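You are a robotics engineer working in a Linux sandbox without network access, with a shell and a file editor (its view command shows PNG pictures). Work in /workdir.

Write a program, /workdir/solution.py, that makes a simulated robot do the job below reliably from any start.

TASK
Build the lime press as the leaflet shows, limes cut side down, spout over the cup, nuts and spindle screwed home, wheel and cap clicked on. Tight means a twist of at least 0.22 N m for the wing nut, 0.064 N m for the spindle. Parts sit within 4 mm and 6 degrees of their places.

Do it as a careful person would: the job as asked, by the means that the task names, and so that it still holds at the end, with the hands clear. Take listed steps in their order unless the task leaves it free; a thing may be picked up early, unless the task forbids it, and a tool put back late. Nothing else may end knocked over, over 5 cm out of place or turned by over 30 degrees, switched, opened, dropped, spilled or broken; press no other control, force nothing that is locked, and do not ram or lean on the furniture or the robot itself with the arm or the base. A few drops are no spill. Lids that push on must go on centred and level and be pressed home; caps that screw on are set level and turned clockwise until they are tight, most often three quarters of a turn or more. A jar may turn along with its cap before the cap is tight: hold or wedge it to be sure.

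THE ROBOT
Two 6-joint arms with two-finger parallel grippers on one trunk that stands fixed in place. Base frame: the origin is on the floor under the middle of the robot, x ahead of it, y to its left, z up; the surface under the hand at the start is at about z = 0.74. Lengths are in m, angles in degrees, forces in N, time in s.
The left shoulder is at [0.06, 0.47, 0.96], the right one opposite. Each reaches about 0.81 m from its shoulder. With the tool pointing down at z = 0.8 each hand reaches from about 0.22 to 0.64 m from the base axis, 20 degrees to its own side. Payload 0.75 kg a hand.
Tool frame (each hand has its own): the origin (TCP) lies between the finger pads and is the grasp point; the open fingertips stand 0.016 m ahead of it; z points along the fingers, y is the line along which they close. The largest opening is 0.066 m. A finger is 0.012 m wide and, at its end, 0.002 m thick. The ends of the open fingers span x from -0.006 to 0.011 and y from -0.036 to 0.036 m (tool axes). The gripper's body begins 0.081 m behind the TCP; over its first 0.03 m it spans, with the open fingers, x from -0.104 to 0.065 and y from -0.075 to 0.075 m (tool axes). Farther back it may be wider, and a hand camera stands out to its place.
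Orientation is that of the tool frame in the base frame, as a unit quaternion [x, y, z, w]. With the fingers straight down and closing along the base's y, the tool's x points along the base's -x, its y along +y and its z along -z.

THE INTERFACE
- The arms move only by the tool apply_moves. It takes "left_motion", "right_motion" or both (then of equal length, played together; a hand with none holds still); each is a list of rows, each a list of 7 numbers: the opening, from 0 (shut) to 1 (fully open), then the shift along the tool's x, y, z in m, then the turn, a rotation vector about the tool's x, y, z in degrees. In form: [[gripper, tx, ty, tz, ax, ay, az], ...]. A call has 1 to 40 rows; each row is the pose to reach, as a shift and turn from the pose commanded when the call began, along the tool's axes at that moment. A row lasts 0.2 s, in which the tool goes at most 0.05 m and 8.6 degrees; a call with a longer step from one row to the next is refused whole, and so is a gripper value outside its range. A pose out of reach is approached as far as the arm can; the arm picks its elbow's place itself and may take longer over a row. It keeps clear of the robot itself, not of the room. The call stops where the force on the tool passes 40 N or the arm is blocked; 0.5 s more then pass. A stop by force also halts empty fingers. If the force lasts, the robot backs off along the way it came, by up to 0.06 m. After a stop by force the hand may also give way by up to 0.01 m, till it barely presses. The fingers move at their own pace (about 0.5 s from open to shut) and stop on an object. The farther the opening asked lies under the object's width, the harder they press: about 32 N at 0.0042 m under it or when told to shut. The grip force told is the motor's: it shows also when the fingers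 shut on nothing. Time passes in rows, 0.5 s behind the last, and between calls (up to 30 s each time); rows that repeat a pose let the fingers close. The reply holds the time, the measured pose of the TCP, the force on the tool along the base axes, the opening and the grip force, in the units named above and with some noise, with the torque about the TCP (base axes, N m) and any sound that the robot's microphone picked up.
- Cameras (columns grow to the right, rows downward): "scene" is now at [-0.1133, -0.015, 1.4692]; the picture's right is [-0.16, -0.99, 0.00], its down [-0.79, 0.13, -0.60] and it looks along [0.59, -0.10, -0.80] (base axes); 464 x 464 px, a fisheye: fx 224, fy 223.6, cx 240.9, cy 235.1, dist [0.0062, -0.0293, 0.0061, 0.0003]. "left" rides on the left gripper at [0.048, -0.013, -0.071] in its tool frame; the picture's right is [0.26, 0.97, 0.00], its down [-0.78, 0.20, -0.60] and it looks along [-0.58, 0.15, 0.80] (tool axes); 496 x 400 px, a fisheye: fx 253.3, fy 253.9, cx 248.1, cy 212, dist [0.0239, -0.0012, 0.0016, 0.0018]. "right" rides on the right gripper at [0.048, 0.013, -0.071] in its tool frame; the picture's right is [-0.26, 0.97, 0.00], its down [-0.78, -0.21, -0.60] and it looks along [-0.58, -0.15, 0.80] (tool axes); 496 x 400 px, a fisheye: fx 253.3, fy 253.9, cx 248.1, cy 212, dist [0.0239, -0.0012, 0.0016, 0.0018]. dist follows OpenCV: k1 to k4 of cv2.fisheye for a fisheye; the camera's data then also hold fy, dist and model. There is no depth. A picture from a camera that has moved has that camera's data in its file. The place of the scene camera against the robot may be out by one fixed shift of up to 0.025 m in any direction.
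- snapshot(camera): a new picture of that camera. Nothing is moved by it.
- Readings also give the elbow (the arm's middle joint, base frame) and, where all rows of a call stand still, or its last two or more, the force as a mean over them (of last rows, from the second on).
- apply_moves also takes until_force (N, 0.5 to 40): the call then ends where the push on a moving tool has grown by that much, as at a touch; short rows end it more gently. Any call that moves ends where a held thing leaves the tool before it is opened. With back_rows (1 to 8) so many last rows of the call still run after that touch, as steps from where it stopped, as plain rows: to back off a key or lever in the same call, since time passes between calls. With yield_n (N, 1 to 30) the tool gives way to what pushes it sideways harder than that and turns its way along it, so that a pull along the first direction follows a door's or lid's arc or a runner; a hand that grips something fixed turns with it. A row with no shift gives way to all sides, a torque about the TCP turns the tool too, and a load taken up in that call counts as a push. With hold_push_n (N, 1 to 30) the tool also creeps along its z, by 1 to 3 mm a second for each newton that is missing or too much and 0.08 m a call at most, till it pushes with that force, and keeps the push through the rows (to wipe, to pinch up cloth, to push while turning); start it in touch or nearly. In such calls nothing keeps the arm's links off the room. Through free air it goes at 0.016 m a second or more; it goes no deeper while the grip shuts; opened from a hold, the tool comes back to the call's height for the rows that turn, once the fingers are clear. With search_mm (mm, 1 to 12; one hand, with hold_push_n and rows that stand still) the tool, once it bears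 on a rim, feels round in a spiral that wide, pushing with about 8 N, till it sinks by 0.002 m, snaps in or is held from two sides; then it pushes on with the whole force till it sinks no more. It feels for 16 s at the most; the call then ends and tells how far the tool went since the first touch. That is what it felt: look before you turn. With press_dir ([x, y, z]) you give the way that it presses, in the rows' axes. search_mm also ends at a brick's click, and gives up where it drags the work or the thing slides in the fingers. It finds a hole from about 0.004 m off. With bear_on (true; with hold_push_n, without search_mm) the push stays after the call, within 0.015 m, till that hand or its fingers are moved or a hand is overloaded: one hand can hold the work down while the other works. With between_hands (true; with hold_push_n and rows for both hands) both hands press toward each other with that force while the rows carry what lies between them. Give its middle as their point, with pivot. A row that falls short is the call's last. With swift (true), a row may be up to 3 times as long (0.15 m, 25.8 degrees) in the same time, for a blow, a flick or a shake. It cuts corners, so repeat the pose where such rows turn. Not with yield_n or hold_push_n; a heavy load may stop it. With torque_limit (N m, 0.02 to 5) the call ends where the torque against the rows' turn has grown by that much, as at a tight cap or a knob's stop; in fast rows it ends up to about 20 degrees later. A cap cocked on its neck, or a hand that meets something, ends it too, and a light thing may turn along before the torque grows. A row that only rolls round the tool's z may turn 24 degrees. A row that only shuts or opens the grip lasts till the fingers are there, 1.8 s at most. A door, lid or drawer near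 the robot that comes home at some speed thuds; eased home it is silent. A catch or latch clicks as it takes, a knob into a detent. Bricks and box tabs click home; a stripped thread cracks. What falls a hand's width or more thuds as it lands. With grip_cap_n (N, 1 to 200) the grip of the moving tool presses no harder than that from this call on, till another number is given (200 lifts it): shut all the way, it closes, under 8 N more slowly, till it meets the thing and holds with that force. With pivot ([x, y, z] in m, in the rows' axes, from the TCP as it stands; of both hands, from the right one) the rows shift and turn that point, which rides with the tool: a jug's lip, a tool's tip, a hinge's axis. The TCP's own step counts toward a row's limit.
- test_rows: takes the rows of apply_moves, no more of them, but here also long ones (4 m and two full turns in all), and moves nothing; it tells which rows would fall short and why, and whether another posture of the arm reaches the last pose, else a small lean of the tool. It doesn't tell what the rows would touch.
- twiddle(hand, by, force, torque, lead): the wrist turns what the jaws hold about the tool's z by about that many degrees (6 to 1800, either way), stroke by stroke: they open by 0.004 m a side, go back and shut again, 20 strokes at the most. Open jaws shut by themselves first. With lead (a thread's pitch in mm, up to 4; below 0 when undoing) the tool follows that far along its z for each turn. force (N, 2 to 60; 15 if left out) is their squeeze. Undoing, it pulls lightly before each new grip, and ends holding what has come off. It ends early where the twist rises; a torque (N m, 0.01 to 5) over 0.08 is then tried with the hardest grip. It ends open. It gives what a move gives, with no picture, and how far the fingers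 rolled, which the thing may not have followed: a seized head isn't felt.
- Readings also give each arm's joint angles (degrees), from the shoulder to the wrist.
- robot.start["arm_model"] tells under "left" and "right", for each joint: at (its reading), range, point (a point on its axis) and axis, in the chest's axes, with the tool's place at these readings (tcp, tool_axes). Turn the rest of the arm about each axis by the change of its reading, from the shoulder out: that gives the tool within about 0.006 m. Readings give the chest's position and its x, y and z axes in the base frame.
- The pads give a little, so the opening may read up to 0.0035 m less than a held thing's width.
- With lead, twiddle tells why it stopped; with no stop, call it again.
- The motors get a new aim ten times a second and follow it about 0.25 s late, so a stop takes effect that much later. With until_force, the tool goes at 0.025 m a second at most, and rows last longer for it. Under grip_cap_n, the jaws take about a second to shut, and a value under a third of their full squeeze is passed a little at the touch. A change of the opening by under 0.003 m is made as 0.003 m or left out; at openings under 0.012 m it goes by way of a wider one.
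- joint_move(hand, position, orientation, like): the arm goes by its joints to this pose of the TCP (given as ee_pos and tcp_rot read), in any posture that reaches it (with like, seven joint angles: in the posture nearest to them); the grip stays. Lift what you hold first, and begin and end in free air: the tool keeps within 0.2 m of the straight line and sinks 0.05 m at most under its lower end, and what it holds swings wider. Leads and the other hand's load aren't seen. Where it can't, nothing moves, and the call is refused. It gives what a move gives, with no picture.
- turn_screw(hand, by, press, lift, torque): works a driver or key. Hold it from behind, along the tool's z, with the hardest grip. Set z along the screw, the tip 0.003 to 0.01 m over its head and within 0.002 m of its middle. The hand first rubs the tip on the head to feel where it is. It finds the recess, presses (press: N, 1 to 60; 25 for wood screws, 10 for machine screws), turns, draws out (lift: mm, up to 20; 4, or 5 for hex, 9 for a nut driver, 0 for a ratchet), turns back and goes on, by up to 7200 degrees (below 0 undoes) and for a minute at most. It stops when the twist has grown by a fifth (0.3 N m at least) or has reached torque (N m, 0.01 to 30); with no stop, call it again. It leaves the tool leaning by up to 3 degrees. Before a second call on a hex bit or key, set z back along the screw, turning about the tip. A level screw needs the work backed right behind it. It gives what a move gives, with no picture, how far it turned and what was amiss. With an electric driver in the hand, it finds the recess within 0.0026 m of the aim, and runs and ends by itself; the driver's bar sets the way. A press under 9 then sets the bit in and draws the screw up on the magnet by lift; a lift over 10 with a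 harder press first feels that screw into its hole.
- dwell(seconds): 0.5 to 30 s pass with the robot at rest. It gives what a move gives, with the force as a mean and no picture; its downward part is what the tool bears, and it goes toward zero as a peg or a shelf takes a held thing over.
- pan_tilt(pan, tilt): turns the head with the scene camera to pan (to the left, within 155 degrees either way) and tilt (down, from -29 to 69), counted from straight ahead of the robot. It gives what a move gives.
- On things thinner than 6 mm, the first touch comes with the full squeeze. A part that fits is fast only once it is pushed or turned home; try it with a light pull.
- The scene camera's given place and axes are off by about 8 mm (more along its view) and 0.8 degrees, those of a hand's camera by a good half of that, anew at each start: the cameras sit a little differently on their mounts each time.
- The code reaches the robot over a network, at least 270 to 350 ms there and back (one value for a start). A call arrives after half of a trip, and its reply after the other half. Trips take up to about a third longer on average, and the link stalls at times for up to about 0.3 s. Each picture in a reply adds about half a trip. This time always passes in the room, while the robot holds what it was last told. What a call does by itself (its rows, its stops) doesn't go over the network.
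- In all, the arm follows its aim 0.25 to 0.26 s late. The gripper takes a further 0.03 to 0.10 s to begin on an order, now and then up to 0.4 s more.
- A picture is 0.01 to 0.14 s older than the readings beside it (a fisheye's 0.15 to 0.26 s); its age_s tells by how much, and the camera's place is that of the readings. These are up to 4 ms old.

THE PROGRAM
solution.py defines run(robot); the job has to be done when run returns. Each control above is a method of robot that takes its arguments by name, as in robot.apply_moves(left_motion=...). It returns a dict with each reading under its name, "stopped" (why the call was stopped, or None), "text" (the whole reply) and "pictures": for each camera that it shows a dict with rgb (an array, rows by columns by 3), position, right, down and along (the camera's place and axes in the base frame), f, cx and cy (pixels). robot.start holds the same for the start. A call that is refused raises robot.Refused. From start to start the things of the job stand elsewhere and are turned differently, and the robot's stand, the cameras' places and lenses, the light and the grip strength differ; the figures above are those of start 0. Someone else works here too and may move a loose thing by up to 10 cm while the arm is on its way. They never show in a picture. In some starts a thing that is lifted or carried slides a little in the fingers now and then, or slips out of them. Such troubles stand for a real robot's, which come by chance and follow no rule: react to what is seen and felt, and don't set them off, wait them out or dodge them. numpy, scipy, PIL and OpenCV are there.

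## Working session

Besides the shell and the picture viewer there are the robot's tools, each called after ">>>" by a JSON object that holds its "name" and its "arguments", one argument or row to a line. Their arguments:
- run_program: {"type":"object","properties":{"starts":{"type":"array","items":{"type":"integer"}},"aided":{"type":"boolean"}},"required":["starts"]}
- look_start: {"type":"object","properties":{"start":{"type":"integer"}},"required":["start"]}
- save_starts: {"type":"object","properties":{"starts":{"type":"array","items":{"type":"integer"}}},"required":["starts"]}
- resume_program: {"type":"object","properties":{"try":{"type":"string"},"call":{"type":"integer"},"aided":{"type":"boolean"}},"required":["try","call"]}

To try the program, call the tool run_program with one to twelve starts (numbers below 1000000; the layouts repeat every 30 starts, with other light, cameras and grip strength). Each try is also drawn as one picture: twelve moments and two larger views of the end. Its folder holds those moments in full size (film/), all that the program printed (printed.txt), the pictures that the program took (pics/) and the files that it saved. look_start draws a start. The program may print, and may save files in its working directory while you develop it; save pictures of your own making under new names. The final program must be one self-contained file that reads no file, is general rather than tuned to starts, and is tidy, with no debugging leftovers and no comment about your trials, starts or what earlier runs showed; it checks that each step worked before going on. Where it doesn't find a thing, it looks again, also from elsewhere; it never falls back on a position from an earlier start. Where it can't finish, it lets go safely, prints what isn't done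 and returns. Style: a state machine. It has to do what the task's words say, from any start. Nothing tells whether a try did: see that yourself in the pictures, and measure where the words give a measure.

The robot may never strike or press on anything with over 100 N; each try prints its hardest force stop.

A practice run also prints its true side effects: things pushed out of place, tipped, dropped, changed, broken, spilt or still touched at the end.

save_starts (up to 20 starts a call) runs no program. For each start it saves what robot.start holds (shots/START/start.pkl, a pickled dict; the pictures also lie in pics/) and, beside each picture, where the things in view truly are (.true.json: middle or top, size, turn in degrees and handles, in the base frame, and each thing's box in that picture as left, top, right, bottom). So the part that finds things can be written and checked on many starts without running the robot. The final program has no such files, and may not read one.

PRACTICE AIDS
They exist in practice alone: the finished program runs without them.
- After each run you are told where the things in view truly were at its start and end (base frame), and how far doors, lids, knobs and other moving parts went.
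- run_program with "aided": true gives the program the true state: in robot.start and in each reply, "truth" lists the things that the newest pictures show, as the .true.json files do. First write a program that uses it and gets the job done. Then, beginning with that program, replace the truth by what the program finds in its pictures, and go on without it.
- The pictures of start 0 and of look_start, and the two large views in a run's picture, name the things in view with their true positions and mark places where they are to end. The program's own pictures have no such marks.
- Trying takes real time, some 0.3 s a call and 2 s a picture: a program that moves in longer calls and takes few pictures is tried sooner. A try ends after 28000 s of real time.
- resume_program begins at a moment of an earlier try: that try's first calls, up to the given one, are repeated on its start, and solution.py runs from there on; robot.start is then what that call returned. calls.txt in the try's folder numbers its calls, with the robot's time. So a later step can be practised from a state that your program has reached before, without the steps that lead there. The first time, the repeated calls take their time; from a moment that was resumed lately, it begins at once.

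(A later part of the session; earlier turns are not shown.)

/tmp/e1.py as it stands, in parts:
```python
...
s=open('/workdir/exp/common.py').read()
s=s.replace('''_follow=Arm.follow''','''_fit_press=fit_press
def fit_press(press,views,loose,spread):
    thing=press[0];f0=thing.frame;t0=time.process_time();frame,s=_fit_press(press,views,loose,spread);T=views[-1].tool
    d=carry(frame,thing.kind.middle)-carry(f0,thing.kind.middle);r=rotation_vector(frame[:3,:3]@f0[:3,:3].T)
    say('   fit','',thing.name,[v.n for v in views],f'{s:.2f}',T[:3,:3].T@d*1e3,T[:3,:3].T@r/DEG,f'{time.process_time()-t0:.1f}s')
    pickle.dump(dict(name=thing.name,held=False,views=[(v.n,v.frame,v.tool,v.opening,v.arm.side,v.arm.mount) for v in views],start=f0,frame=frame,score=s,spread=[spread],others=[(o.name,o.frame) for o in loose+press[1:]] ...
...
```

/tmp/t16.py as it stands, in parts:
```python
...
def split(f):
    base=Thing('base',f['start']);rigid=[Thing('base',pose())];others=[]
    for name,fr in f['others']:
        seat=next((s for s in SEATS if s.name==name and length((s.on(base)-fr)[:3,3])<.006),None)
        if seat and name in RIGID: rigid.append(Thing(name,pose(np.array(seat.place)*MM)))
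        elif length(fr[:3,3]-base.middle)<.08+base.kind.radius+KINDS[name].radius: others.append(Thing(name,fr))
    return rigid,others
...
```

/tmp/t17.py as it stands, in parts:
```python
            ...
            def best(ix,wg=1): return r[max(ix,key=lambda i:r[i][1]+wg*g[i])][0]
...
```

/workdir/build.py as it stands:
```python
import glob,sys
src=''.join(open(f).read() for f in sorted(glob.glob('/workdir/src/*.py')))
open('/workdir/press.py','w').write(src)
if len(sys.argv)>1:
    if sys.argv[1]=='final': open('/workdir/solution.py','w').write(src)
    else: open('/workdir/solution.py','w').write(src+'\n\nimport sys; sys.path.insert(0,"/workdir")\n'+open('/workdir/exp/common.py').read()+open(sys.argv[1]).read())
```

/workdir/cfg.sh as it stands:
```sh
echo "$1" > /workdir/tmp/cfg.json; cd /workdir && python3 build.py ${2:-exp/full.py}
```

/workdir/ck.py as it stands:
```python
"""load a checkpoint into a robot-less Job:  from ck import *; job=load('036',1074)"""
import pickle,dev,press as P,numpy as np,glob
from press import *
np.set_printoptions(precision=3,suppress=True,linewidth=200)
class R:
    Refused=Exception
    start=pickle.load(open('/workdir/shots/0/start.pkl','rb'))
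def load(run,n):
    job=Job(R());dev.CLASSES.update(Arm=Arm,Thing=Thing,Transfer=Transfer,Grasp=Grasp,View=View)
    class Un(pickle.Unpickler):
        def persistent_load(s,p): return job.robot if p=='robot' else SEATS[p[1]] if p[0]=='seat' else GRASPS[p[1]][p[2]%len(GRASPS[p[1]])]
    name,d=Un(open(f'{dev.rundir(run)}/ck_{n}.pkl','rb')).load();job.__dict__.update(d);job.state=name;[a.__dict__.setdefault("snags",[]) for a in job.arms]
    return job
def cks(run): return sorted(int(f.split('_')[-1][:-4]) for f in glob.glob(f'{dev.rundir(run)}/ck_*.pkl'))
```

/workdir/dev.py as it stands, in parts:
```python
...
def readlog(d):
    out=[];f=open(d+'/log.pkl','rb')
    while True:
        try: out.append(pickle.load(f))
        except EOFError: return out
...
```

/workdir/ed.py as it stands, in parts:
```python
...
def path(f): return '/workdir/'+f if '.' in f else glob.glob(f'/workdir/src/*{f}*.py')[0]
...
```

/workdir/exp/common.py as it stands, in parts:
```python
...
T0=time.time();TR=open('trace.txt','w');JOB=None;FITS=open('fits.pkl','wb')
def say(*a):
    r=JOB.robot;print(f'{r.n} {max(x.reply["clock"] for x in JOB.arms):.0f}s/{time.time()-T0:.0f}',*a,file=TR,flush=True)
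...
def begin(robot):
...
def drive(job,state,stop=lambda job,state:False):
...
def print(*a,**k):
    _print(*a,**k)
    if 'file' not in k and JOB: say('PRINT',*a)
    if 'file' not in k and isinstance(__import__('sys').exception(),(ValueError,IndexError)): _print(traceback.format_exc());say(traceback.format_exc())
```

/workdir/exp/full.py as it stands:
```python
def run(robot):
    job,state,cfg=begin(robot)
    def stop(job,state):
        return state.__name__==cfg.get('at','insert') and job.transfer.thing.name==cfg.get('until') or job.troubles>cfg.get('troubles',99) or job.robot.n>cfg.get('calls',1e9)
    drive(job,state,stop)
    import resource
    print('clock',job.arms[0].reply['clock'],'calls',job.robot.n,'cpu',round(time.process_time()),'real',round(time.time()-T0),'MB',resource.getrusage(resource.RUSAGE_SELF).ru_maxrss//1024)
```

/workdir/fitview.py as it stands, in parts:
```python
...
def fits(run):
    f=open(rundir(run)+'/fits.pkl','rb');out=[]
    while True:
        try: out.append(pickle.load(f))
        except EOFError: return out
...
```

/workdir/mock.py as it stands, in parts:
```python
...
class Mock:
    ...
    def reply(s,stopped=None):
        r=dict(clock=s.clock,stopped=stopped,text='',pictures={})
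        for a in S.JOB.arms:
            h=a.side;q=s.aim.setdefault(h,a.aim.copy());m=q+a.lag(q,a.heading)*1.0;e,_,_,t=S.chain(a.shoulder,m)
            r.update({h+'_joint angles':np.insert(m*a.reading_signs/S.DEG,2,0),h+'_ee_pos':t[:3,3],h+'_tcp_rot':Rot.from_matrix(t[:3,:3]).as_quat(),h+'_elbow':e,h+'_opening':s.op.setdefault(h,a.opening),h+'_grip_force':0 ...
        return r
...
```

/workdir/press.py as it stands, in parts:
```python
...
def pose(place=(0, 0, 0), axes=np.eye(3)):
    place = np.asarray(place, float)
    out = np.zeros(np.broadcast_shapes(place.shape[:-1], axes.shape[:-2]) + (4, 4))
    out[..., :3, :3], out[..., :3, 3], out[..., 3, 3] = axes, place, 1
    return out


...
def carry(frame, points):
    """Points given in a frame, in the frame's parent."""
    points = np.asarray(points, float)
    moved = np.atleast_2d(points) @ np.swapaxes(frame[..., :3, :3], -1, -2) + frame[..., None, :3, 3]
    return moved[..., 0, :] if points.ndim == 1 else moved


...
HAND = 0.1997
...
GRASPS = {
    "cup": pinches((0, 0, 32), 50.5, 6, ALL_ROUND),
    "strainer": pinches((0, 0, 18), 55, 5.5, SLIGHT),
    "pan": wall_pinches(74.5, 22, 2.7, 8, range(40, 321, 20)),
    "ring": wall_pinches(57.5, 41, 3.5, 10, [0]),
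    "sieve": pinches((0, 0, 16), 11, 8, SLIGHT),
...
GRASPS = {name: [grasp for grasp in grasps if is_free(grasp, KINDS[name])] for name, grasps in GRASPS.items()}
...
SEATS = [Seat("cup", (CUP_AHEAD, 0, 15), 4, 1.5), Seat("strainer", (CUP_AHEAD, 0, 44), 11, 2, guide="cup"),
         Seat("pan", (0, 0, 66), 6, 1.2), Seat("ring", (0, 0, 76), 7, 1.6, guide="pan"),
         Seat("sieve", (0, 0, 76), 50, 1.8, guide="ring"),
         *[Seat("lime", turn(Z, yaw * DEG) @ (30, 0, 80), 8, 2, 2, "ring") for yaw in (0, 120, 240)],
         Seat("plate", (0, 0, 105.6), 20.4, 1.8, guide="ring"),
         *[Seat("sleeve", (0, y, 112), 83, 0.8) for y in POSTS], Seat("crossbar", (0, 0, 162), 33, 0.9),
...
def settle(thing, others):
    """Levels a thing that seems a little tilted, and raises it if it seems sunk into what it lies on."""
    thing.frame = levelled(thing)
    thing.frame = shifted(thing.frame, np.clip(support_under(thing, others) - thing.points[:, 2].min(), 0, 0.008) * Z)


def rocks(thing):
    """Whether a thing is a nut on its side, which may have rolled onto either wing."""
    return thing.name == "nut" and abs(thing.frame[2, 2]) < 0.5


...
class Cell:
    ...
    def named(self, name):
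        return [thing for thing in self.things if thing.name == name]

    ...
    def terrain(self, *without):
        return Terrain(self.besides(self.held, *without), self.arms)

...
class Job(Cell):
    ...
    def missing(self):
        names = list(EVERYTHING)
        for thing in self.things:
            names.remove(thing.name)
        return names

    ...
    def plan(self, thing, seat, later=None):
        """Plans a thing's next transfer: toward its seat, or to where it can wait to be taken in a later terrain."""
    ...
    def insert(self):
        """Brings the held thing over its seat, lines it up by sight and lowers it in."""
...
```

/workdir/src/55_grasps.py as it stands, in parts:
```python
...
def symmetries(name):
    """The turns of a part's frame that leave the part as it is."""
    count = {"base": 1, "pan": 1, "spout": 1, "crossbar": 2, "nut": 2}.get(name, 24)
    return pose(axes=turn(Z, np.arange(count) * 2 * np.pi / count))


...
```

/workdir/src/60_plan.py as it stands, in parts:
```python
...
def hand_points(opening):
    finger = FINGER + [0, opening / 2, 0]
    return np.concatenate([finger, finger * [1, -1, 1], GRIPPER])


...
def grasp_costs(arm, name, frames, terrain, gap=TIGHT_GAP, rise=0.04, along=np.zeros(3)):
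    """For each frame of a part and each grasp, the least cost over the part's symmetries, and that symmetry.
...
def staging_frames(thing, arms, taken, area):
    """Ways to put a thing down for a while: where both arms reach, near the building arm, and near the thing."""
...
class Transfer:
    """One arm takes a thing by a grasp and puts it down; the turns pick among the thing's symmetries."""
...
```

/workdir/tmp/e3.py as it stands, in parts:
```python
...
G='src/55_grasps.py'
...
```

```bash
cd /workdir && cat > /tmp/t24.py <<'EOF'
import sys; sys.path.insert(0,'/workdir')
from ck import *
import re
for d in sorted(glob.glob('/workdir/runs/0[34]*_start*')):
    try: L=[l for l in open(d+'/trace.txt') if 'out of reach' in l and 'PRINT' not in l]
    except FileNotFoundError: continue
    if not L: continue
    log=dev.readlog(d)
    for l in L:
        n=int(l.split()[0]);side='left' if l.split()[2]=='l' else 'right'
        e=next((e for e in log if e[0]==n),None)
        if e is None: continue
        r=e[3];T=pose(np.array(r[side+'_ee_pos']),Rotation.from_quat(r[side+'_tcp_rot']).as_matrix())
        P_=carry(T,hand_points(0.05));i=P_[:,0].argmin()
        print(d.split('/')[-1],n,side,'tcp',T[:3,3],'wrist',T[:3,3]-HAND*T[:3,2],'minx',P_[i],'q',r[side+'_joint angles'],[t for t in r['text'].split('\n') if 'out of reach' in t][0][:260])
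EOF
python3 /tmp/t24.py | tail -12
```

```text
043_start49 628 right tcp [ 0.213 -0.228  0.796] wrist [ 0.313 -0.318  0.943] minx [ 0.179 -0.304  0.868] q [31.0, 22.2, 0.0, 132.7, 52.4, 54.3, 32.6] right hand out of reach, approached as far as the arm can: row 2 (row 2: the arm would meet the robot's body; short by 0.008 m and 0.0 degrees)
043_start49 633 right tcp [ 0.209 -0.227  0.797] wrist [ 0.322 -0.325  0.93 ] minx [ 0.181 -0.238  0.789] q [29.0, 25.2, 0.0, 131.6, 54.7, 59.3, -151.3] right hand out of reach, approached as far as the arm can: row 2 (row 2: the arm would meet the robot's body; short by 0.007 m and 0.0 degrees)
043_start49 638 right tcp [ 0.21  -0.224  0.796] wrist [ 0.32  -0.326  0.928] minx [ 0.181 -0.304  0.865] q [29.0, 25.5, 0.0, 132.1, 56.7, 58.5, -151.9] right hand out of reach, approached as far as the arm can: row 3 (row 3: the arm would meet the robot's body; short by 0.01 m and 0.0 degrees)
043_start49 643 right tcp [ 0.21  -0.227  0.798] wrist [ 0.32  -0.329  0.93 ] minx [ 0.181 -0.306  0.867] q [28.5, 24.9, 0.0, 132.4, 56.1, 58.8, -151.7] right hand out of reach, approached as far as the arm can: row 3 (row 3: the arm would meet the robot's body; short by 0.008 m and 0.0 degrees)
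043_start53 974 right tcp [ 0.186 -0.03   0.848] wrist [ 0.299 -0.042  1.013] minx [ 0.149 -0.056  0.986] q [60.9, 37.6, 0.0, 82.1, 32.2, 77.6, -126.8] right hand out of reach, approached as far as the arm can: row 6 (row 6: the arm would meet the robot's body; short by 0.014 m and 0.0 degrees)
044_start79 582 right tcp [ 0.213 -0.229  0.798] wrist [ 0.314 -0.319  0.945] minx [ 0.18  -0.305  0.869] q [30.8, 21.9, 0.0, 132.8, 52.4, 54.6, 32.1] right hand out of reach, approached as far as the arm can: row 2 (row 2: the arm would meet the robot's body; short by 0.004 m and 0.0 degrees)
044_start79 596 right tcp [ 0.205 -0.232  0.85 ] wrist [ 0.318 -0.329  0.984] minx [ 0.177 -0.244  0.842] q [28.7, 14.3, 0.0, 132.9, 50.0, 65.3, -142.7] right hand out of reach, approached as far as the arm can: row 5 (row 5: the arm would meet the robot's body; short by 0.016 m and 0.0 degrees)
044_start79 605 right tcp [ 0.209 -0.232  0.848] wrist [ 0.309 -0.321  0.996] minx [ 0.176 -0.308  0.919] q [30.8, 11.7, 0.0, 133.5, 47.4, 60.5, 41.4] right hand out of reach, approached as far as the arm can: row 6 (row 6: the arm would meet the robot's body; short by 0.012 m and 0.0 degrees)
```

```bash
cd /workdir && cat > /tmp/t25.py <<'EOF'
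import sys; sys.path.insert(0,'/workdir')
from ck import *
pts=[];el=[];H=hand_points(0.05)[::3]
for d in sorted(glob.glob('/workdir/runs/04[234]_start*')):
    for e in dev.readlog(d):
        r=e[3]
        if not isinstance(r,dict) or 'left_ee_pos' not in r or 'out of reach' in r.get('text',''): continue
        for side,s in(('left',1),('right',-1)):
            p=np.array(r[side+'_ee_pos']);el.append(r[side+'_joint angles'][3])
            if p[0]<.3 and p[2]<1.0:
                T=pose(p,Rotation.from_quat(r[side+'_tcp_rot']).as_matrix());P_=carry(T,H);P_=P_[P_[:,0]<.22];P_[:,1]=abs(P_[:,1]);pts.append(P_)
pts=np.concatenate(pts);print(np.percentile(el,[99,99.9,100]))
print('z\\y ',' '.join(f'{y:4d}' for y in range(0,480,40)))
for z in np.arange(1.08,.74,-.03):
    row=[]
    for y in range(0,480,40):
        m=(abs(pts[:,2]-z)<.015)&(abs(pts[:,1]*1e3-y-20)<20);row.append(f'{pts[m,0].min()*1e3:4.0f}' if m.any() else '   .')
    print(f'{z:.2f}',' '.join(row))
EOF
python3 /tmp/t25.py
```

```text
[137.7 145.7 149.6]
z\y     0   40   80  120  160  200  240  280  320  360  400  440
1.08   42   33   26   61   64  113  139  119  119  152    .    .
1.05   46   38   30   51   72  118  134  120  123  154    .    .
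1.02   70   52   41   62   77   79   98  101  119  201    .    .
0.99   29   37   52   51   51   65   66  104  121  137  195  215
0.96   29   36   62   55   55   68   68  129  152  188  192  211
0.93   61   57   61   72   83   79   79  111  141  190    .    .
0.90   63   59  124   94   91  115  111  110  179  184  186  193
0.87   73   81  128  124  121  115  114  113  182  184  186  193
0.84  167  136  143  137  144  128  127  126  183  185  191  194
0.81  186  176  190  203  196  181  182  191  191  198  219  219
0.78  187  176  195  201  193  181  181  189  194  210  219  219
0.75  191  202  207  200  193  193  182  206  214  211    .    .
```

```bash
cd /workdir && cat > /tmp/t26.py <<'EOF'
import sys; sys.path.insert(0,'/workdir')
from ck import *
H=hand_points(0.05)
for d in sorted(glob.glob('/workdir/runs/04[234]_start*')):
    for e in dev.readlog(d):
        r=e[3]
        if not isinstance(r,dict) or 'left_ee_pos' not in r or e[1]=='snapshot': continue
        for side,s in(('left',1),('right',-1)):
            p=np.array(r[side+'_ee_pos'])
            if p[0]<.33 and p[2]<1.0:
                T=pose(p,Rotation.from_quat(r[side+'_tcp_rot']).as_matrix());P_=carry(T,H);m=(abs(P_[:,1])>.295)&(P_[:,2]<.94)
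                bad=f'{side} hand out of reach' in r.get('text','')
                if bad or m.any() and P_[m,0].min()<.19: print(d[-11:],e[0],side,p,P_[m][P_[m,0].argmin()] if m.any() else None,'STOP'*bad)
EOF
python3 /tmp/t26.py | awk '{k=$1 $NF; if(c[k]++<4) print}' | head -40
```

```text
042_start31 1091 right [ 0.234 -0.424  0.798] [ 0.188 -0.45   0.896] 
042_start31 1093 right [ 0.234 -0.394  0.783] [ 0.188 -0.419  0.882] 
042_start31 1098 right [ 0.236 -0.394  0.758] [ 0.19  -0.418  0.856] 
042_start35 631 right [ 0.221 -0.32   0.797] [ 0.177 -0.382  0.876] 
042_start35 635 right [ 0.238 -0.294  0.78 ] [ 0.184 -0.353  0.855] 
042_start35 636 right [ 0.237 -0.294  0.764] [ 0.184 -0.352  0.84 ] 
042_start35 637 right [ 0.237 -0.295  0.76 ] [ 0.183 -0.353  0.835] 
042_start35 638 right [ 0.236 -0.295  0.759] [ 0.183 -0.353  0.835] 
042_start35 639 right [ 0.239 -0.293  0.785] [ 0.185 -0.352  0.86 ] 
042_start40 87 left [0.248 0.31  0.787] [0.184 0.319 0.878] 
042_start40 89 left [0.247 0.31  0.785] [0.183 0.319 0.875] 
042_start40 90 left [0.246 0.311 0.771] [0.183 0.319 0.862] 
042_start40 91 left [0.247 0.311 0.768] [0.183 0.32  0.859] 
042_start40 92 left [0.246 0.312 0.767] [0.182 0.321 0.858] 
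042_start40 93 left [0.248 0.311 0.793] [0.183 0.321 0.884] 
042_start40 223 right [ 0.228 -0.267  0.788] [ 0.19  -0.304  0.916] 
042_start40 224 right [ 0.228 -0.268  0.765] [ 0.189 -0.305  0.893] 
042_start40 225 right [ 0.227 -0.268  0.761] [ 0.189 -0.305  0.889] 
042_start40 226 right [ 0.227 -0.268  0.76 ] [ 0.188 -0.304  0.889] 
042_start40 227 right [ 0.227 -0.266  0.786] [ 0.188 -0.303  0.914] 
043_start42 795 right [ 0.231 -0.288  0.799] [ 0.187 -0.296  0.9  ] 
043_start43 390 right [ 0.238 -0.381  0.806] [ 0.184 -0.36   0.901] 
043_start43 392 right [ 0.238 -0.351  0.79 ] [ 0.184 -0.329  0.885] 
043_start43 394 right [ 0.239 -0.352  0.784] [ 0.185 -0.33   0.879] 
043_start43 395 right [ 0.237 -0.354  0.758] [ 0.184 -0.331  0.854] 
043_start43 396 right [ 0.241 -0.353  0.761] [ 0.186 -0.331  0.855] 
043_start43 397 right [ 0.241 -0.353  0.756] [ 0.187 -0.33   0.85 ] 
043_start43 398 right [ 0.241 -0.351  0.755] [ 0.187 -0.328  0.85 ] 
043_start43 399 right [ 0.243 -0.349  0.781] [ 0.188 -0.327  0.876] 
043_start48 80 left [0.212 0.29  0.825] [0.149 0.298 0.913] 
043_start49 301 left [0.252 0.378 0.805] [0.178 0.34  0.877] 
043_start49 303 left [0.252 0.377 0.801] [0.178 0.34  0.873] 
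043_start49 304 left [0.252 0.378 0.778] [0.177 0.341 0.849] 
043_start49 305 left [0.252 0.378 0.774] [0.178 0.34  0.846] 
043_start49 306 left [0.252 0.377 0.774] [0.178 0.34  0.846] 
043_start49 307 left [0.251 0.376 0.799] [0.177 0.339 0.871] 
043_start49 628 right [ 0.213 -0.228  0.796] [ 0.179 -0.304  0.868] STOP
043_start49 629 right [ 0.213 -0.229  0.829] [ 0.179 -0.304  0.9  ] 
043_start49 630 right [ 0.213 -0.229  0.834] [ 0.178 -0.303  0.906] 
043_start49 633 right [ 0.209 -0.227  0.797] [ 0.182 -0.307  0.867] STOP
```

```bash
cd /workdir && cat > exp/nut.py <<'EOF'
def run(robot):
    job,state,cfg=begin(robot);rng=np.random.default_rng(1);count=[0]
    def choose():
        job.transfer=None
        if job.suspect is not None: return job.review
        if job.leads and 'nut' in job.missing(): return job.search
        count[0]+=1;nuts=job.named('nut');seat=next(s for s in SEATS if s.name=='nut')
        lying=[n for n in nuts if rocks(n)]
        if lying and count[0]<60:
            try: return job.plan(lying[0],seat,job.terrain(lying[0]))
            except Failed as e: say('PLANFAIL',e)
        nut=[n for n in nuts if not rocks(n)][rng.integers(len(nuts)-len(lying))];settle(nut,job.things);terrain=job.terrain(nut)
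        st=staging_frames(nut,job.arms,terrain.maps[0]>0,job.area);st=st[st[:,2,2]<.5];st=st[rng.permutation(len(st))[:25]]
        frames=np.concatenate([nut.frame[None],st]);G=GRASPS['nut'];T=symmetries('nut');best=[]
        for arm in job.arms:
            c,t=grasp_costs(arm,'nut',frames,terrain);tot=c[0]+c[1:]+[0 if g.width>.0385 else 9 for g in G];f,g=np.unravel_index(tot.argmin(),tot.shape)
            best.append((tot[f,g]+rng.random()*3,Transfer(arm,nut,None,G[g],T[t[0,g]],goal=frames[f+1]@T[t[f+1,g]])))
        job.transfer=min(best,key=lambda b:b[0])[1];return job.pick
    job.choose=choose
    drive(job,state,lambda job,state: state.__name__=='choose' and job.robot.n>cfg.get('calls',300) or job.troubles>12)
    print('clock',job.arms[0].reply['clock'],'calls',job.robot.n,'cpu',round(time.process_time()),'real',round(time.time()-T0))
EOF
bash cfg.sh '{"calls":290}' exp/nut.py
```

```text
(no output)
```

>>> {"name": "run_program", "arguments": {
  "starts": [57,63,79,88,60,78]
}}

```text
start 57: the program ran to its end; ended at 769 s after 227 calls; force stops 0; side effects: sp nut0 is still touched; sp nut1 is still touched; picture: runs/045_start57/film.png
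truly, at the start (base frame, m): screw press base middle [0.424, 0.1, 0.837], turned -94.0 degrees; juice cup middle [0.332, -0.085, 0.76], turned -116.0 degrees; pip strainer middle [0.261, 0.061, 0.751], turned 99.0 degrees; juice pan middle [0.491, 0.315, 0.754], turned -90.0 degrees; slotted press ring middle [0.692, 0.453, 0.765], turned -54.0 degrees; brass sieve middle [0.492, 0.561, 0.752], turned 74.0 degrees; lime half middle [0.359, -0.184, 0.758], turned -180.0 degrees; lime half middle [0.406, -0.359, 0.753], turned -30.0 degrees; lime half middle [0.274, -0.262, 0.761], turned -42.0 degrees; press plate middle [0.308, 0.319, 0.759], turned -76.0 degrees; crossbar middle [0.42, -0.197, 0.75], turned -88.0 degrees; brass sleeve middle [0.512, -0.369, 0.765], turned 167.0 degrees; washer middle [0.5, -0.2, 0.757], turned -98.0 degrees; brass sleeve middle [0.568, -0.371, 0.765], turned 118.0 degrees; washer middle [0.494, -0.239, 0.757], turned -98.0 degrees; wing nut middle [0.268, -0.005, 0.748], turned -25.0 degrees
truly, at the end (base frame, m): screw press base middle [0.424, 0.1, 0.837], turned -94.0 degrees; juice cup middle [0.332, -0.085, 0.76], turned -116.0 degrees; pip strainer middle [0.261, 0.06, 0.751], turned 98.0 degrees; juice pan middle [0.491, 0.315, 0.754], turned -90.0 degrees; slotted press ring middle [0.692, 0.453, 0.765], turned -54.0 degrees; brass sieve middle [0.492, 0.561, 0.752], turned 74.0 degrees; lime half middle [0.359, -0.184, 0.758], turned -180.0 degrees; lime half middle [0.406, -0.359, 0.753], turned -30.0 degrees; lime half middle [0.274, -0.262, 0.761], turned -42.0 degrees; press plate middle [0.308, 0.319, 0.759], turned -76.0 degrees; crossbar middle [0.42, -0.197, 0.75], turned -88.0 degrees; brass sleeve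 middle [0.512, -0.369, 0.765], turned 167.0 degrees; brass sleeve middle [0.568, -0.371, 0.765], turned 118.0 degrees; wing nut middle [0.294, 0.21, 0.752], turned -114.0 degrees; wing nut middle [0.277, 0.156, 0.749], turned 127.0 degrees; spindle middle [0.588, 0.151, 0.753], turned -93.0 degrees
put_down: the nut isn't where it should be
pick: the nut isn't where it should be
pick: the nut isn't where it should be
pick: the nut isn't where it should be
pick: the nut lies otherwise than it seemed
pick: the nut lies otherwise than it seemed
pick: the nut isn't where it should be
pick: the nut isn't where it should be
pick: the nut isn't where it should be
pick: the nut isn't where it should be
pick: the nut lies otherwise than it seemed
pick: the nut lies otherwise than it seemed
pick: the nut has slipped out of the fingers
clock 769.2 calls 227 cpu 269 real 684

start 63: the program ran to its end; ended at 796 s after 297 calls; force stops 0; side effects: none; picture: runs/045_start63/film.png
truly, at the start (base frame, m): screw press base middle [0.433, 0.09, 0.837], turned -90.0 degrees; juice cup middle [0.267, 0.031, 0.76], turned -37.0 degrees; pip strainer middle [0.271, 0.151, 0.751], turned -86.0 degrees; juice pan middle [0.472, 0.307, 0.754], turned -92.0 degrees; slotted press ring middle [0.602, 0.496, 0.765], turned -15.0 degrees; brass sieve middle [0.362, 0.529, 0.752], turned 136.0 degrees; lime half middle [0.295, -0.094, 0.757], turned -33.0 degrees; lime half middle [0.344, -0.395, 0.753], turned 75.0 degrees; lime half middle [0.332, -0.259, 0.761], turned 95.0 degrees; press plate middle [0.307, 0.334, 0.759], turned -89.0 degrees; crossbar middle [0.411, -0.201, 0.75], turned -82.0 degrees; brass sleeve middle [0.571, 0.024, 0.765],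 turned -79.0 degrees; washer middle [0.497, -0.22, 0.757], turned -90.0 degrees; brass sleeve middle [0.662, -0.344, 0.765], turned 119.0 degrees; washer middle [0.497, -0.26, 0.757], turned -90.0 degrees; wing nut middle [0.68, -0.126, 0.748], turned 112.0 degrees
truly, at the end (base frame, m): screw press base middle [0.433, 0.09, 0.837], turned -90.0 degrees; juice cup middle [0.267, 0.031, 0.76], turned -37.0 degrees; pip strainer middle [0.271, 0.151, 0.751], turned -86.0 degrees; juice pan middle [0.472, 0.307, 0.754], turned -92.0 degrees; slotted press ring middle [0.602, 0.496, 0.765], turned -15.0 degrees; brass sieve middle [0.362, 0.529, 0.752], turned 136.0 degrees; lime half middle [0.293, -0.095, 0.758], turned -34.0 degrees; lime half middle [0.344, -0.395, 0.753], turned 75.0 degrees; lime half middle [0.331, -0.255, 0.761], turned 95.0 degrees; press plate middle [0.307, 0.334, 0.759], turned -89.0 degrees; crossbar middle [0.411, -0.201, 0.75], turned -82.0 degrees; brass sleeve middle [0.571, 0.024, 0.765], turned -79.0 degrees; wing nut middle [0.335, -0.002, 0.751], turned -122.0 degrees; wing nut middle [0.373, 0.249, 0.751], turned 162.0 degrees; spindle middle [0.541, -0.051, 0.754], turned 75.0 degrees; hand wheel middle [0.531, -0.398, 0.748], turned -6.0 degrees
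put_down: the nut isn't where it should be
clock 626.6 calls 297 cpu 141 real 568

start 79: the program ran to its end; ended at 814 s after 302 calls; force stops 0; side effects: none; picture: runs/045_start79/film.png
truly, at the start (base frame, m): screw press base middle [0.429, 0.136, 0.837], turned -87.0 degrees; juice cup middle [0.232, 0.046, 0.76], turned 2.0 degrees; pip strainer middle [0.247, 0.17, 0.751], turned 120.0 degrees; juice pan middle [0.444, 0.37, 0.754], turned -80.0 degrees; slotted press ring middle [0.672, 0.562, 0.765], turned 141.0 degrees; brass sieve middle [0.3, 0.577, 0.752], turned -95.0 degrees; lime half middle [0.233, -0.169, 0.761], turned -15.0 degrees; lime half middle [0.236, -0.029, 0.753], turned 139.0 degrees; lime half middle [0.292, -0.212, 0.757], turned 84.0 degrees; press plate middle [0.25, 0.377, 0.759], turned -86.0 degrees; crossbar middle [0.36, -0.125, 0.75], turned -90.0 degrees; brass sleeve middle [0.641, -0.043, 0.765], turned -14.0 degrees; washer middle [0.447, -0.17, 0.757], turned -90.0 degrees; brass sleeve middle [0.408, -0.082, 0.765], turned -52.0 degrees; washer middle [0.447, -0.21, 0.757], turned -90.0 degrees; wing nut middle [0.203, -0.223, 0.756], turned 46.0 degrees
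truly, at the end (base frame, m): screw press base middle [0.429, 0.136, 0.837], turned -87.0 degrees; juice cup middle [0.232, 0.046, 0.76], turned 2.0 degrees; pip strainer middle [0.245, 0.172, 0.751], turned 121.0 degrees; juice pan middle [0.444, 0.37, 0.754], turned -80.0 degrees; slotted press ring middle [0.672, 0.562, 0.765], turned 141.0 degrees; brass sieve middle [0.3, 0.577, 0.752], turned -95.0 degrees; lime half middle [0.235, -0.163, 0.761], turned -15.0 degrees; lime half middle [0.236, -0.029, 0.753], turned 139.0 degrees; lime half middle [0.293, -0.21, 0.757], turned 79.0 degrees; press plate middle [0.25, 0.377, 0.759], turned -86.0 degrees; crossbar middle [0.36, -0.125, 0.75], turned -90.0 degrees; brass sleeve middle [0.641, -0.043, 0.765], turned -14.0 degrees; washer middle [0.447, -0.17, 0.757], turned -90.0 degrees; brass sleeve middle [0.408, -0.082, 0.765], turned -52.0 degrees; washer middle [0.447, -0.21, 0.757], turned -90.0 degrees; wing nut middle [0.308, 0.046, 0.751], turned -167.0 degrees
put_down: the nut has slipped out of the fingers
pick: the nut lies otherwise than it seemed
pick: the nut lies otherwise than it seemed
clock 813.4 calls 302 cpu 179 real 624

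start 88: the program ran to its end; ended at 965 s after 291 calls; force stops 0; side effects: none; picture: runs/045_start88/film.png
truly, at the start (base frame, m): screw press base middle [0.411, 0.005, 0.837], turned -94.0 degrees; juice cup middle [0.352, -0.175, 0.76], turned 161.0 degrees; pip strainer middle [0.239, -0.014, 0.751], turned -170.0 degrees; juice pan middle [0.491, 0.241, 0.754], turned 1.0 degrees; slotted press ring middle [0.553, 0.434, 0.765], turned 65.0 degrees; brass sieve middle [0.382, 0.435, 0.752], turned 2.0 degrees; lime half middle [0.302, -0.519, 0.753], turned -149.0 degrees; lime half middle [0.297, -0.378, 0.761], turned -100.0 degrees; lime half middle [0.354, -0.448, 0.757], turned -98.0 degrees; press plate middle [0.288, 0.21, 0.759], turned 164.0 degrees; crossbar middle [0.428, -0.278, 0.75], turned -84.0 degrees; brass sleeve middle [0.24, -0.255, 0.765], turned 161.0 degrees; washer middle [0.497, -0.32, 0.757], turned -90.0 degrees; brass sleeve middle [0.258, -0.168, 0.765], turned 73.0 degrees; washer middle [0.497, -0.36, 0.757], turned -90.0 degrees; wing nut middle [0.747, -0.346, 0.748], turned 125.0 degrees
truly, at the end (base frame, m): screw press base middle [0.411, 0.005, 0.837], turned -94.0 degrees; juice cup middle [0.352, -0.175, 0.76], turned 161.0 degrees; pip strainer middle [0.239, -0.014, 0.751], turned -170.0 degrees; juice pan middle [0.491, 0.241, 0.754], turned 1.0 degrees; slotted press ring middle [0.553, 0.434, 0.765], turned 65.0 degrees; brass sieve middle [0.382, 0.435, 0.752], turned 2.0 degrees; lime half middle [0.302, -0.519, 0.753], turned -149.0 degrees; lime half middle [0.297, -0.378, 0.761], turned -100.0 degrees; lime half middle [0.354, -0.448, 0.757], turned -98.0 degrees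; press plate middle [0.288, 0.21, 0.759], turned 164.0 degrees; crossbar middle [0.428, -0.278, 0.75], turned -84.0 degrees; brass sleeve middle [0.24, -0.255, 0.765], turned 161.0 degrees; washer middle [0.497, -0.32, 0.757], turned -90.0 degrees; brass sleeve middle [0.258, -0.168, 0.765], turned 73.0 degrees; washer middle [0.497, -0.36, 0.757], turned -90.0 degrees; wing nut middle [0.332, 0.123, 0.747], turned -30.0 degrees
pick: the right hand has met something
pick: the nut isn't gripped
pick: the nut lies otherwise than it seemed
pick: the nut lies otherwise than it seemed
put_down: the nut isn't where it should be
pick: the nut lies otherwise than it seemed
put_down: the nut isn't where it should be
clock 964.9 calls 291 cpu 243 real 714

start 60: the program ran to its end; ended at 823 s after 299 calls; force stops 0; side effects: none; picture: runs/045_start60/film.png
truly, at the start (base frame, m): screw press base middle [0.397, 0.083, 0.837], turned -88.0 degrees; juice cup middle [0.22, -0.076, 0.76], turned 32.0 degrees; pip strainer middle [0.262, 0.252, 0.751], turned -103.0 degrees; juice pan middle [0.433, 0.302, 0.754], turned -85.0 degrees; slotted press ring middle [0.464, 0.468, 0.765], turned 86.0 degrees; brass sieve middle [0.311, 0.543, 0.752], turned -69.0 degrees; lime half middle [0.226, 0.108, 0.753], turned 24.0 degrees; lime half middle [0.223, -0.21, 0.761], turned 65.0 degrees; lime half middle [0.446, -0.39, 0.753], turned 23.0 degrees; press plate middle [0.237, 0.391, 0.759], turned -97.0 degrees; crossbar middle [0.365, -0.211, 0.75], turned -90.0 degrees; brass sleeve middle [0.54, 0.011, 0.765], turned 100.0 degrees; washer middle [0.447, -0.22, 0.757], turned -90.0 degrees; brass sleeve middle [0.316, -0.175, 0.765],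 turned 30.0 degrees; washer middle [0.447, -0.26, 0.757], turned -90.0 degrees; wing nut middle [0.369, -0.455, 0.748], turned -150.0 degrees
truly, at the end (base frame, m): screw press base middle [0.397, 0.083, 0.837], turned -88.0 degrees; juice cup middle [0.22, -0.076, 0.76], turned 32.0 degrees; pip strainer middle [0.262, 0.252, 0.751], turned -103.0 degrees; juice pan middle [0.433, 0.302, 0.754], turned -85.0 degrees; slotted press ring middle [0.464, 0.468, 0.765], turned 86.0 degrees; brass sieve middle [0.311, 0.543, 0.752], turned -69.0 degrees; lime half middle [0.226, 0.108, 0.753], turned 24.0 degrees; lime half middle [0.223, -0.21, 0.761], turned 65.0 degrees; lime half middle [0.446, -0.39, 0.753], turned 23.0 degrees; press plate middle [0.237, 0.391, 0.759], turned -97.0 degrees; crossbar middle [0.365, -0.211, 0.75], turned -90.0 degrees; brass sleeve middle [0.54, 0.011, 0.765], turned 100.0 degrees; washer middle [0.447, -0.22, 0.757], turned -90.0 degrees; brass sleeve middle [0.316, -0.175, 0.765], turned 30.0 degrees; washer middle [0.447, -0.26, 0.757], turned -91.0 degrees; wing nut middle [0.307, -0.063, 0.747], turned -150.0 degrees
pick: the nut isn't where it should be
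pick: the nut lies otherwise than it seemed
pick: the right hand has met something
pick: the nut lies otherwise than it seemed
put_down: the nut isn't where it should be
clock 130.3 calls 299 cpu 175 real 614

start 78: the program ran to its end; ended at 760 s after 296 calls; force stops 0; side effects: none; picture: runs/045_start78/film.png
truly, at the start (base frame, m): screw press base middle [0.433, -0.01, 0.837], turned -90.0 degrees; juice cup middle [0.267, 0.031, 0.76], turned 145.0 degrees; pip strainer middle [0.299, 0.151, 0.751], turned -84.0 degrees; juice pan middle [0.491, 0.206, 0.754], turned -90.0 degrees; slotted press ring middle [0.589, 0.403, 0.765], turned -59.0 degrees; brass sieve middle [0.358, 0.464, 0.752], turned 172.0 degrees; lime half middle [0.319, -0.426, 0.761], turned 163.0 degrees; lime half middle [0.308, -0.26, 0.761], turned -17.0 degrees; lime half middle [0.252, -0.169, 0.753], turned -125.0 degrees; press plate middle [0.287, 0.264, 0.759], turned -2.0 degrees; crossbar middle [0.413, -0.265, 0.75], turned -83.0 degrees; brass sleeve middle [0.282, -0.093, 0.765], turned 71.0 degrees; washer middle [0.499, -0.333, 0.757], turned -89.0 degrees; brass sleeve middle [0.321, -0.203, 0.765], turned 168.0 degrees; washer middle [0.5, -0.373, 0.757], turned -89.0 degrees; wing nut middle [0.595, -0.32, 0.748], turned 10.0 degrees
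truly, at the end (base frame, m): screw press base middle [0.433, -0.01, 0.837], turned -90.0 degrees; juice cup middle [0.267, 0.031, 0.76], turned 145.0 degrees; pip strainer middle [0.299, 0.151, 0.751], turned -84.0 degrees; juice pan middle [0.491, 0.206, 0.754], turned -90.0 degrees; slotted press ring middle [0.589, 0.403, 0.765], turned -59.0 degrees; brass sieve middle [0.358, 0.464, 0.752], turned 172.0 degrees; lime half middle [0.319, -0.426, 0.761], turned 163.0 degrees; lime half middle [0.308, -0.26, 0.761], turned -17.0 degrees; lime half middle [0.252, -0.169, 0.753], turned -125.0 degrees; press plate middle [0.287, 0.264, 0.759], turned -2.0 degrees; crossbar middle [0.413, -0.265, 0.75], turned -83.0 degrees; brass sleeve middle [0.282, -0.093, 0.765], turned 71.0 degrees; brass sleeve middle [0.321, -0.203, 0.765], turned 168.0 degrees; washer middle [0.499, -0.373, 0.757], turned -89.0 degrees; wing nut middle [0.466, 0.451, 0.751], turned -29.0 degrees; spindle middle [0.59, -0.097, 0.753], turned 50.0 degrees
clock 759.2 calls 296 cpu 147 real 562
```

```bash
cd /workdir; cat > /tmp/t27.py <<'EOF'
import sys; sys.path.insert(0,'/workdir')
import numpy as np, fitview as fv, glob
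from press import *
for d in sorted(glob.glob(f'/workdir/runs/{sys.argv[1]}_start*')):
    run=d.split('/')[-1].replace('_start','.');F=[f for f in fv.fits(run) if f['name']=='nut' and not f['held']]
    def cls(fr): return 'U' if fr[2,2]>.8 else f'{np.degrees(np.arctan(-fr[2,1]/fr[2,0])):+.0f}'
    fit={}
    for f in F: fit.setdefault(f['views'][-1][0],[]).append(f"[{cls(f['start'])}>{cls(f['frame'])} {f['score']:.2f}]")
    print('==',run);line='';nut=False
    for l in open(d+'/trace.txt'):
        w=l.split()
        if len(w)<3 or not w[0].isdigit(): continue
        n=int(w[0])
        if w[2]=='STATE':
            if w[3]=='pick': print(line) if nut else 0;nut=w[5]=='nut';line=f'{n} {w[4][0]} {w[6]} {w[7]} {w[8]}'
            elif w[3] not in('choose','recover'): line+=' '+w[3]
        elif w[2]=='fit' and w[3]=='nut' and fit.get(n): line+=' '+fit[n].pop(0)
        elif w[2]=='fit' and w[3]=='HELD': line+=' H'+l.split(']')[1].split()[0]
        elif w[2]=='PRINT': line+=' !!'+' '.join(w[3:])[:50]
        elif len(w)>5 and w[3]=='open' and w[4]=='0.0': line+=f' op{w[6]}'
    print(line)
EOF
python3 /tmp/t27.py 045
```

```text
== 045.57
46 r stage w39 lean40 [-0>-0 0.46] [-0>+0 0.45] op37.2 put_down H0.29 [U>U 0.51]
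64 l stage w39 lean110 [-0>-19 0.31] [-19>-0 0.33] op38.8 put_down H0.37 [-0>+19 0.34]
81 l stage w10 lean50 [+19>+19 0.29] [+19>+19 0.30] op8.8 put_down H0.46 [U>U 0.34]
100 l stage w39 lean40 [U>U 0.43] [U>U 0.40] op38.8 put_down H0.45 [+0>-0 0.17] !!put_down: the nut isn't where it should be search locate
121 l stage w39 lean46 [-0>-1 0.21] [-1>-1 0.19] !!pick: the nut isn't where it should be search locate
130 l stage w39 lean55 [-0>+19 0.22] [+19>+19 0.20] !!pick: the nut isn't where it should be search locate
143 l stage w39 lean46 [+0>-0 0.21] [-0>+0 0.19] !!pick: the nut isn't where it should be search locate
156 l stage w39 lean55 [-0>+19 0.22] [+19>+19 0.21] !!pick: the nut lies otherwise than it seemed
162 l stage w11 lean90 [+19>+14 0.24] [+14>-19 0.20] !!pick: the nut lies otherwise than it seemed
167 l stage w10 lean56 [-19>-19 0.21] [-19>+19 0.19] !!pick: the nut isn't where it should be search locate
176 l stage w39 lean40 [-0>-0 0.18] [-0>+0 0.16] !!pick: the nut isn't where it should be search locate
185 l stage w10 lean44 [+0>+1 0.19] [+0>+0 0.18] !!pick: the nut isn't where it should be search locate
198 l stage w39 lean90 [-0>+19 0.19] [-0>-0 0.19] !!pick: the nut isn't where it should be search locate
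207 l stage w39 lean55 [-0>+19 0.22] [+19>+19 0.21] !!pick: the nut lies otherwise than it seemed
212 l stage w11 lean90 [+19>+15 0.26] [+15>+0 0.20] !!pick: the nut lies otherwise than it seemed
217 l stage w39 lean46 [-0>-1 0.25] [-1>+1 0.21] op38.8 !!pick: the nut has slipped out of the fingers !!clock 769.2 calls 227 cpu 269 real 684
== 045.60
42 r stage w10 lean50 [+0>-0 0.04] [+0>-0 0.04] !!pick: the nut isn't where it should be search locate
52 r stage w39 lean40 [-0>-0 0.36] [-0>+0 0.36] op38.9 put_down H0.29 [U>U 0.39]
68 r stage w39 lean40 [-0>+19 0.45] [+19>+19 0.47] !!pick: the nut lies otherwise than it seemed
73 r stage w10 lean56 [+19>+18 0.54] [+18>+19 0.51] op9.2 put_down H0.44 [U>U 0.43]
90 r stage w39 lean46 [U>U 0.45] [U>U 0.39] op38.8 put_down H0.36 [+0>+19 0.42]
107 r stage w10 lean44 [+19>+16 0.36] [+16>+19 0.33] op8.7 put_down H0.36 [U>U 0.37]
123 r stage w39 lean46 [U>U 0.42] [U>U 0.41] op38.8 put_down H0.44 [-0>-0 0.26]
139 r stage w39 lean46 [+0>-4 0.36] [-4>-5 0.38] !!pick: the right hand has met something review
150 r stage w39 lean30 [+0>-0 0.18] [+0>+0 0.22] op38.9 put_down H0.26 [U>U 0.43]
166 r stage w10 lean50 [U>U 0.42] [U>U 0.46] op8.8 put_down H0.35 [-0>-0 0.34]
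184 r stage w10 lean44 [+0>-19 0.42] [-19>-19 0.38] !!pick: the nut lies otherwise than it seemed
190 r stage w10 lean56 [-19>-19 0.37] [-19>-19 0.37] op9.2 put_down H0.58 [U>U 0.42]
208 r stage w10 lean44 [U>U 0.40] [U>U 0.41] op8.8 put_down H0.34 [-0>-19 0.45]
226 r stage w10 lean44 [-19>-19 0.31] [-19>-19 0.36] op8.7 put_down H0.49 [U>U 0.44]
243 r stage w39 lean40 [U>U 0.41] [U>U 0.42] op38.9 put_down H0.42 [-0>-19 0.34]
261 r stage w10 lean44 [-19>-19 0.39] [-19>-19 0.36] op8.8 put_down H0.33 [U>U 0.45]
280 r stage w39 lean46 [U>U 0.47] [U>U 0.49] op38.8 put_down H0.36 [-0>+0 0.15] !!put_down: the nut isn't where it should be !!clock 130.3 calls 299 cpu 175 real 614
== 045.63
55 r stage w39 lean55 [+0>-19 0.29] [-19>-0 0.27] op37.2 put_down H0.31 [U>U 0.45]
72 r stage w39 lean134 [+0>-0 0.38] [-0>+0 0.37] op37.8 put_down H0.43 [-0>-19 0.35]
89 r stage w10 lean56 [-19>-21 0.35] [-21>-19 0.33] op9.0 put_down H0.46 [U>U 0.39]
105 r stage w39 lean40 [U>U 0.33] [U>U 0.35] op38.9 put_down H0.49 [+0>-18 0.42]
121 r stage w10 lean56 [-19>-19 0.41] [-19>-19 0.40] op8.8 put_down H0.39 [U>U 0.42]
138 r stage w39 lean46 [U>U 0.35] [U>U 0.36] op38.6 put_down H0.53 [-0>+19 0.36]
155 r stage w10 lean50 [+19>+17 0.33] [+17>+14 0.35] op9.0 put_down H0.38 [U>U 0.43]
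172 r stage w39 lean55 [U>U 0.38] [U>U 0.27] op38.9 put_down H0.32 [-0>+0 0.16] !!put_down: the nut isn't where it should be search locate
194 l stage w39 lean90 [+0>-1 0.27] [-1>-1 0.26] op38.6 put_down H0.44 [+0>-0 0.35]
210 l stage w39 lean55 [+0>-0 0.41] [-0>-0 0.42] op37.6 put_down H0.40 [U>U 0.35]
228 r stage w39 lean46 [U>U 0.41] [U>U 0.33] op38.9 put_down H0.36 [+0>-18 0.35]
247 r stage w10 lean50 [-19>-19 0.28] [-19>-19 0.34] op8.8 put_down H0.43 [U>U 0.42]
265 r stage w39 lean46 [U>U 0.41] [U>U 0.37] op38.9 put_down H0.37 [+0>+19 0.39]
281 r stage w10 lean44 [+19>+19 0.34] [+19>+19 0.36] op8.8 put_down H0.37 [U>U 0.36] !!clock 626.6 calls 297 cpu 141 real 568
== 045.78
46 r stage w10 lean44 [-19>-19 0.37] [-19>-21 0.38] op8.7 put_down H0.50 [U>U 0.44]
63 r stage w39 lean125 [-0>+0 0.41] [+0>-0 0.43] op38.9 put_down H0.53 [+0>+19 0.37]
83 l stage w10 lean44 [+19>+19 0.43] [+19>+17 0.46] op9.0 put_down H0.39 [U>U 0.39]
100 l stage w39 lean46 [U>U 0.49] [U>U 0.48] op38.7 put_down H0.48 [-0>-19 0.40]
119 l stage w10 lean44 [-19>-19 0.37] [-19>-19 0.34] op9.0 put_down H0.52 [U>U 0.50]
135 l stage w39 lean46 [U>U 0.42] [U>U 0.45] op38.7 put_down H0.52 [-0>+18 0.52]
151 l stage w10 lean56 [+19>+19 0.41] [+19>+19 0.42] op9.0 put_down H0.49 [U>U 0.44]
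167 l stage w39 lean46 [U>U 0.39] [U>U 0.45] op38.7 put_down H0.44 [-0>-19 0.43]
183 l stage w10 lean44 [-19>-19 0.39] [-19>-19 0.40] op9.0 put_down H0.53 [U>U 0.50]
199 l stage w39 lean46 [U>U 0.46] [U>U 0.43] op38.7 put_down H0.46 [-0>-19 0.39]
216 l stage w10 lean56 [-19>-19 0.35] [-19>-19 0.37] op9.0 put_down H0.48 [U>U 0.51]
232 l stage w39 lean46 [U>U 0.38] [U>U 0.44] op38.7 put_down H0.54 [-0>+18 0.43]
248 l stage w10 lean56 [+19>+19 0.39] [+19>+19 0.42] op9.0 put_down H0.47 [U>U 0.44]
264 l stage w39 lean46 [U>U 0.46] [U>U 0.48] op38.7 put_down H0.48 [-0>-19 0.40]
280 l stage w10 lean44 [-19>-19 0.40] [-19>-19 0.39] op9.1 put_down H0.50 [U>U 0.51] !!clock 759.2 calls 296 cpu 147 real 562
== 045.79
42 r stage w39 lean55 [+0>-19 0.33] [-19>-0 0.34] op39.0 put_down H0.48 [U>U 0.41]
58 r stage w10 lean50 [-0>-0 0.41] [-0>-0 0.42] op9.0 put_down !!put_down: the nut has slipped out of the fingers search locate
75 r stage w39 lean55 [+0>-19 0.33] [-19>-19 0.31] !!pick: the nut lies otherwise than it seemed
80 r stage w11 lean90 [-19>-19 0.30] [-19>-19 0.36] op10.5 put_down H0.39 [-19>-19 0.40]
96 r stage w10 lean50 [-19>-19 0.35] [-19>-19 0.39] op8.9 put_down H0.52 [U>U 0.41]
112 r stage w39 lean55 [U>U 0.46] [U>U 0.43] op38.7 put_down H0.49 [+0>+0 0.39]
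128 l stage w39 lean46 [-0>-19 0.46] [-19>-18 0.46] !!pick: the nut lies otherwise than it seemed
135 r stage w11 lean90 [-19>-19 0.41] [-19>-19 0.37] op10.6 put_down H0.30 [-19>-19 0.35]
152 l stage w10 lean50 [-19>-19 0.38] [-19>-19 0.39] op9.2 put_down H0.51 [U>U 0.49]
169 l stage w39 lean40 [U>U 0.42] [U>U 0.36] op38.7 put_down H0.51 [+0>+19 0.43]
185 l stage w10 lean50 [+19>+19 0.44] [+19>+19 0.45] op9.0 put_down H0.45 [U>U 0.39]
201 r stage w39 lean40 [U>U 0.27] [U>U 0.31] op38.9 put_down H0.49 [+0>+19 0.39]
218 r stage w10 lean44 [+19>+19 0.41] [+19>+19 0.42] op8.9 put_down H0.23 [U>U 0.41]
235 l stage w39 lean40 [U>U 0.41] [U>U 0.35] op38.7 put_down H0.50 [-0>+18 0.46]
252 l stage w10 lean56 [+19>-0 0.45] [-0>+19 0.42] op9.0 put_down H0.38 [U>U 0.41]
269 l stage w39 lean46 [U>U 0.40] [U>U 0.42] op38.7 put_down H0.40 [-0>+0 0.25]
286 l stage w39 lean46 [-0>-1 0.36] [-1>-0 0.27] op38.9 put_down H0.31 [U>U 0.44] !!clock 813.4 calls 302 cpu 179 real 624
== 045.88
51 r stage w39 lean46 [-0>-4 0.43] [-4>-3 0.39] !!pick: the right hand has met something review
62 r stage w39 lean55 [+0>-1 0.48] [-1>-1 0.44] op20.8 !!pick: the nut isn't gripped search locate
80 r stage w39 lean134 [+0>-0 0.32] [-0>-0 0.33] op39.0 put_down H0.47 [+0>+19 0.38]
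97 l stage w10 lean56 [+19>+19 0.27] [+19>+19 0.28] op9.0 put_down H0.41 [U>U 0.35]
116 r stage w39 lean30 [+0>-19 0.32] [-19>-19 0.36] !!pick: the nut lies otherwise than it seemed
122 r stage w10 lean50 [-19>-19 0.35] [-19>-19 0.35] op8.5 put_down H0.44 [U>U 0.36]
140 l stage w39 lean55 [U>U 0.42] [U>U 0.41] op38.7 put_down H0.34 [+0>+0 0.28]
158 l stage w39 lean55 [-0>+19 0.33] [+19>+19 0.30] !!pick: the nut lies otherwise than it seemed
163 l stage w10 lean50 [+19>+19 0.31] [+19>+19 0.30] op9.0 put_down H0.44 [U>U 0.33]
184 l stage w39 lean55 [U>U 0.39] [U>U 0.38] op38.7 put_down H0.39 [-0>-0 0.16] !!put_down: the nut isn't where it should be search locate search locate
234 l stage w11 lean90 [-1>-1 0.36] [-1>-1 0.33] op10.7 put_down H0.30 [-0>-0 0.30]
250 l stage w39 lean46 [+0>+19 0.32] [+19>+19 0.33] !!pick: the nut lies otherwise than it seemed
255 l stage w10 lean44 [+19>+19 0.32] [+19>+19 0.31] op9.0 put_down H0.43 [U>U 0.38]
273 l stage w39 lean40 [U>U 0.28] [U>U 0.30] op38.7 put_down H0.39 [-0>-0 0.15] !!put_down: the nut isn't where it should be !!clock 964.9 calls 291 cpu 243 real 714
```

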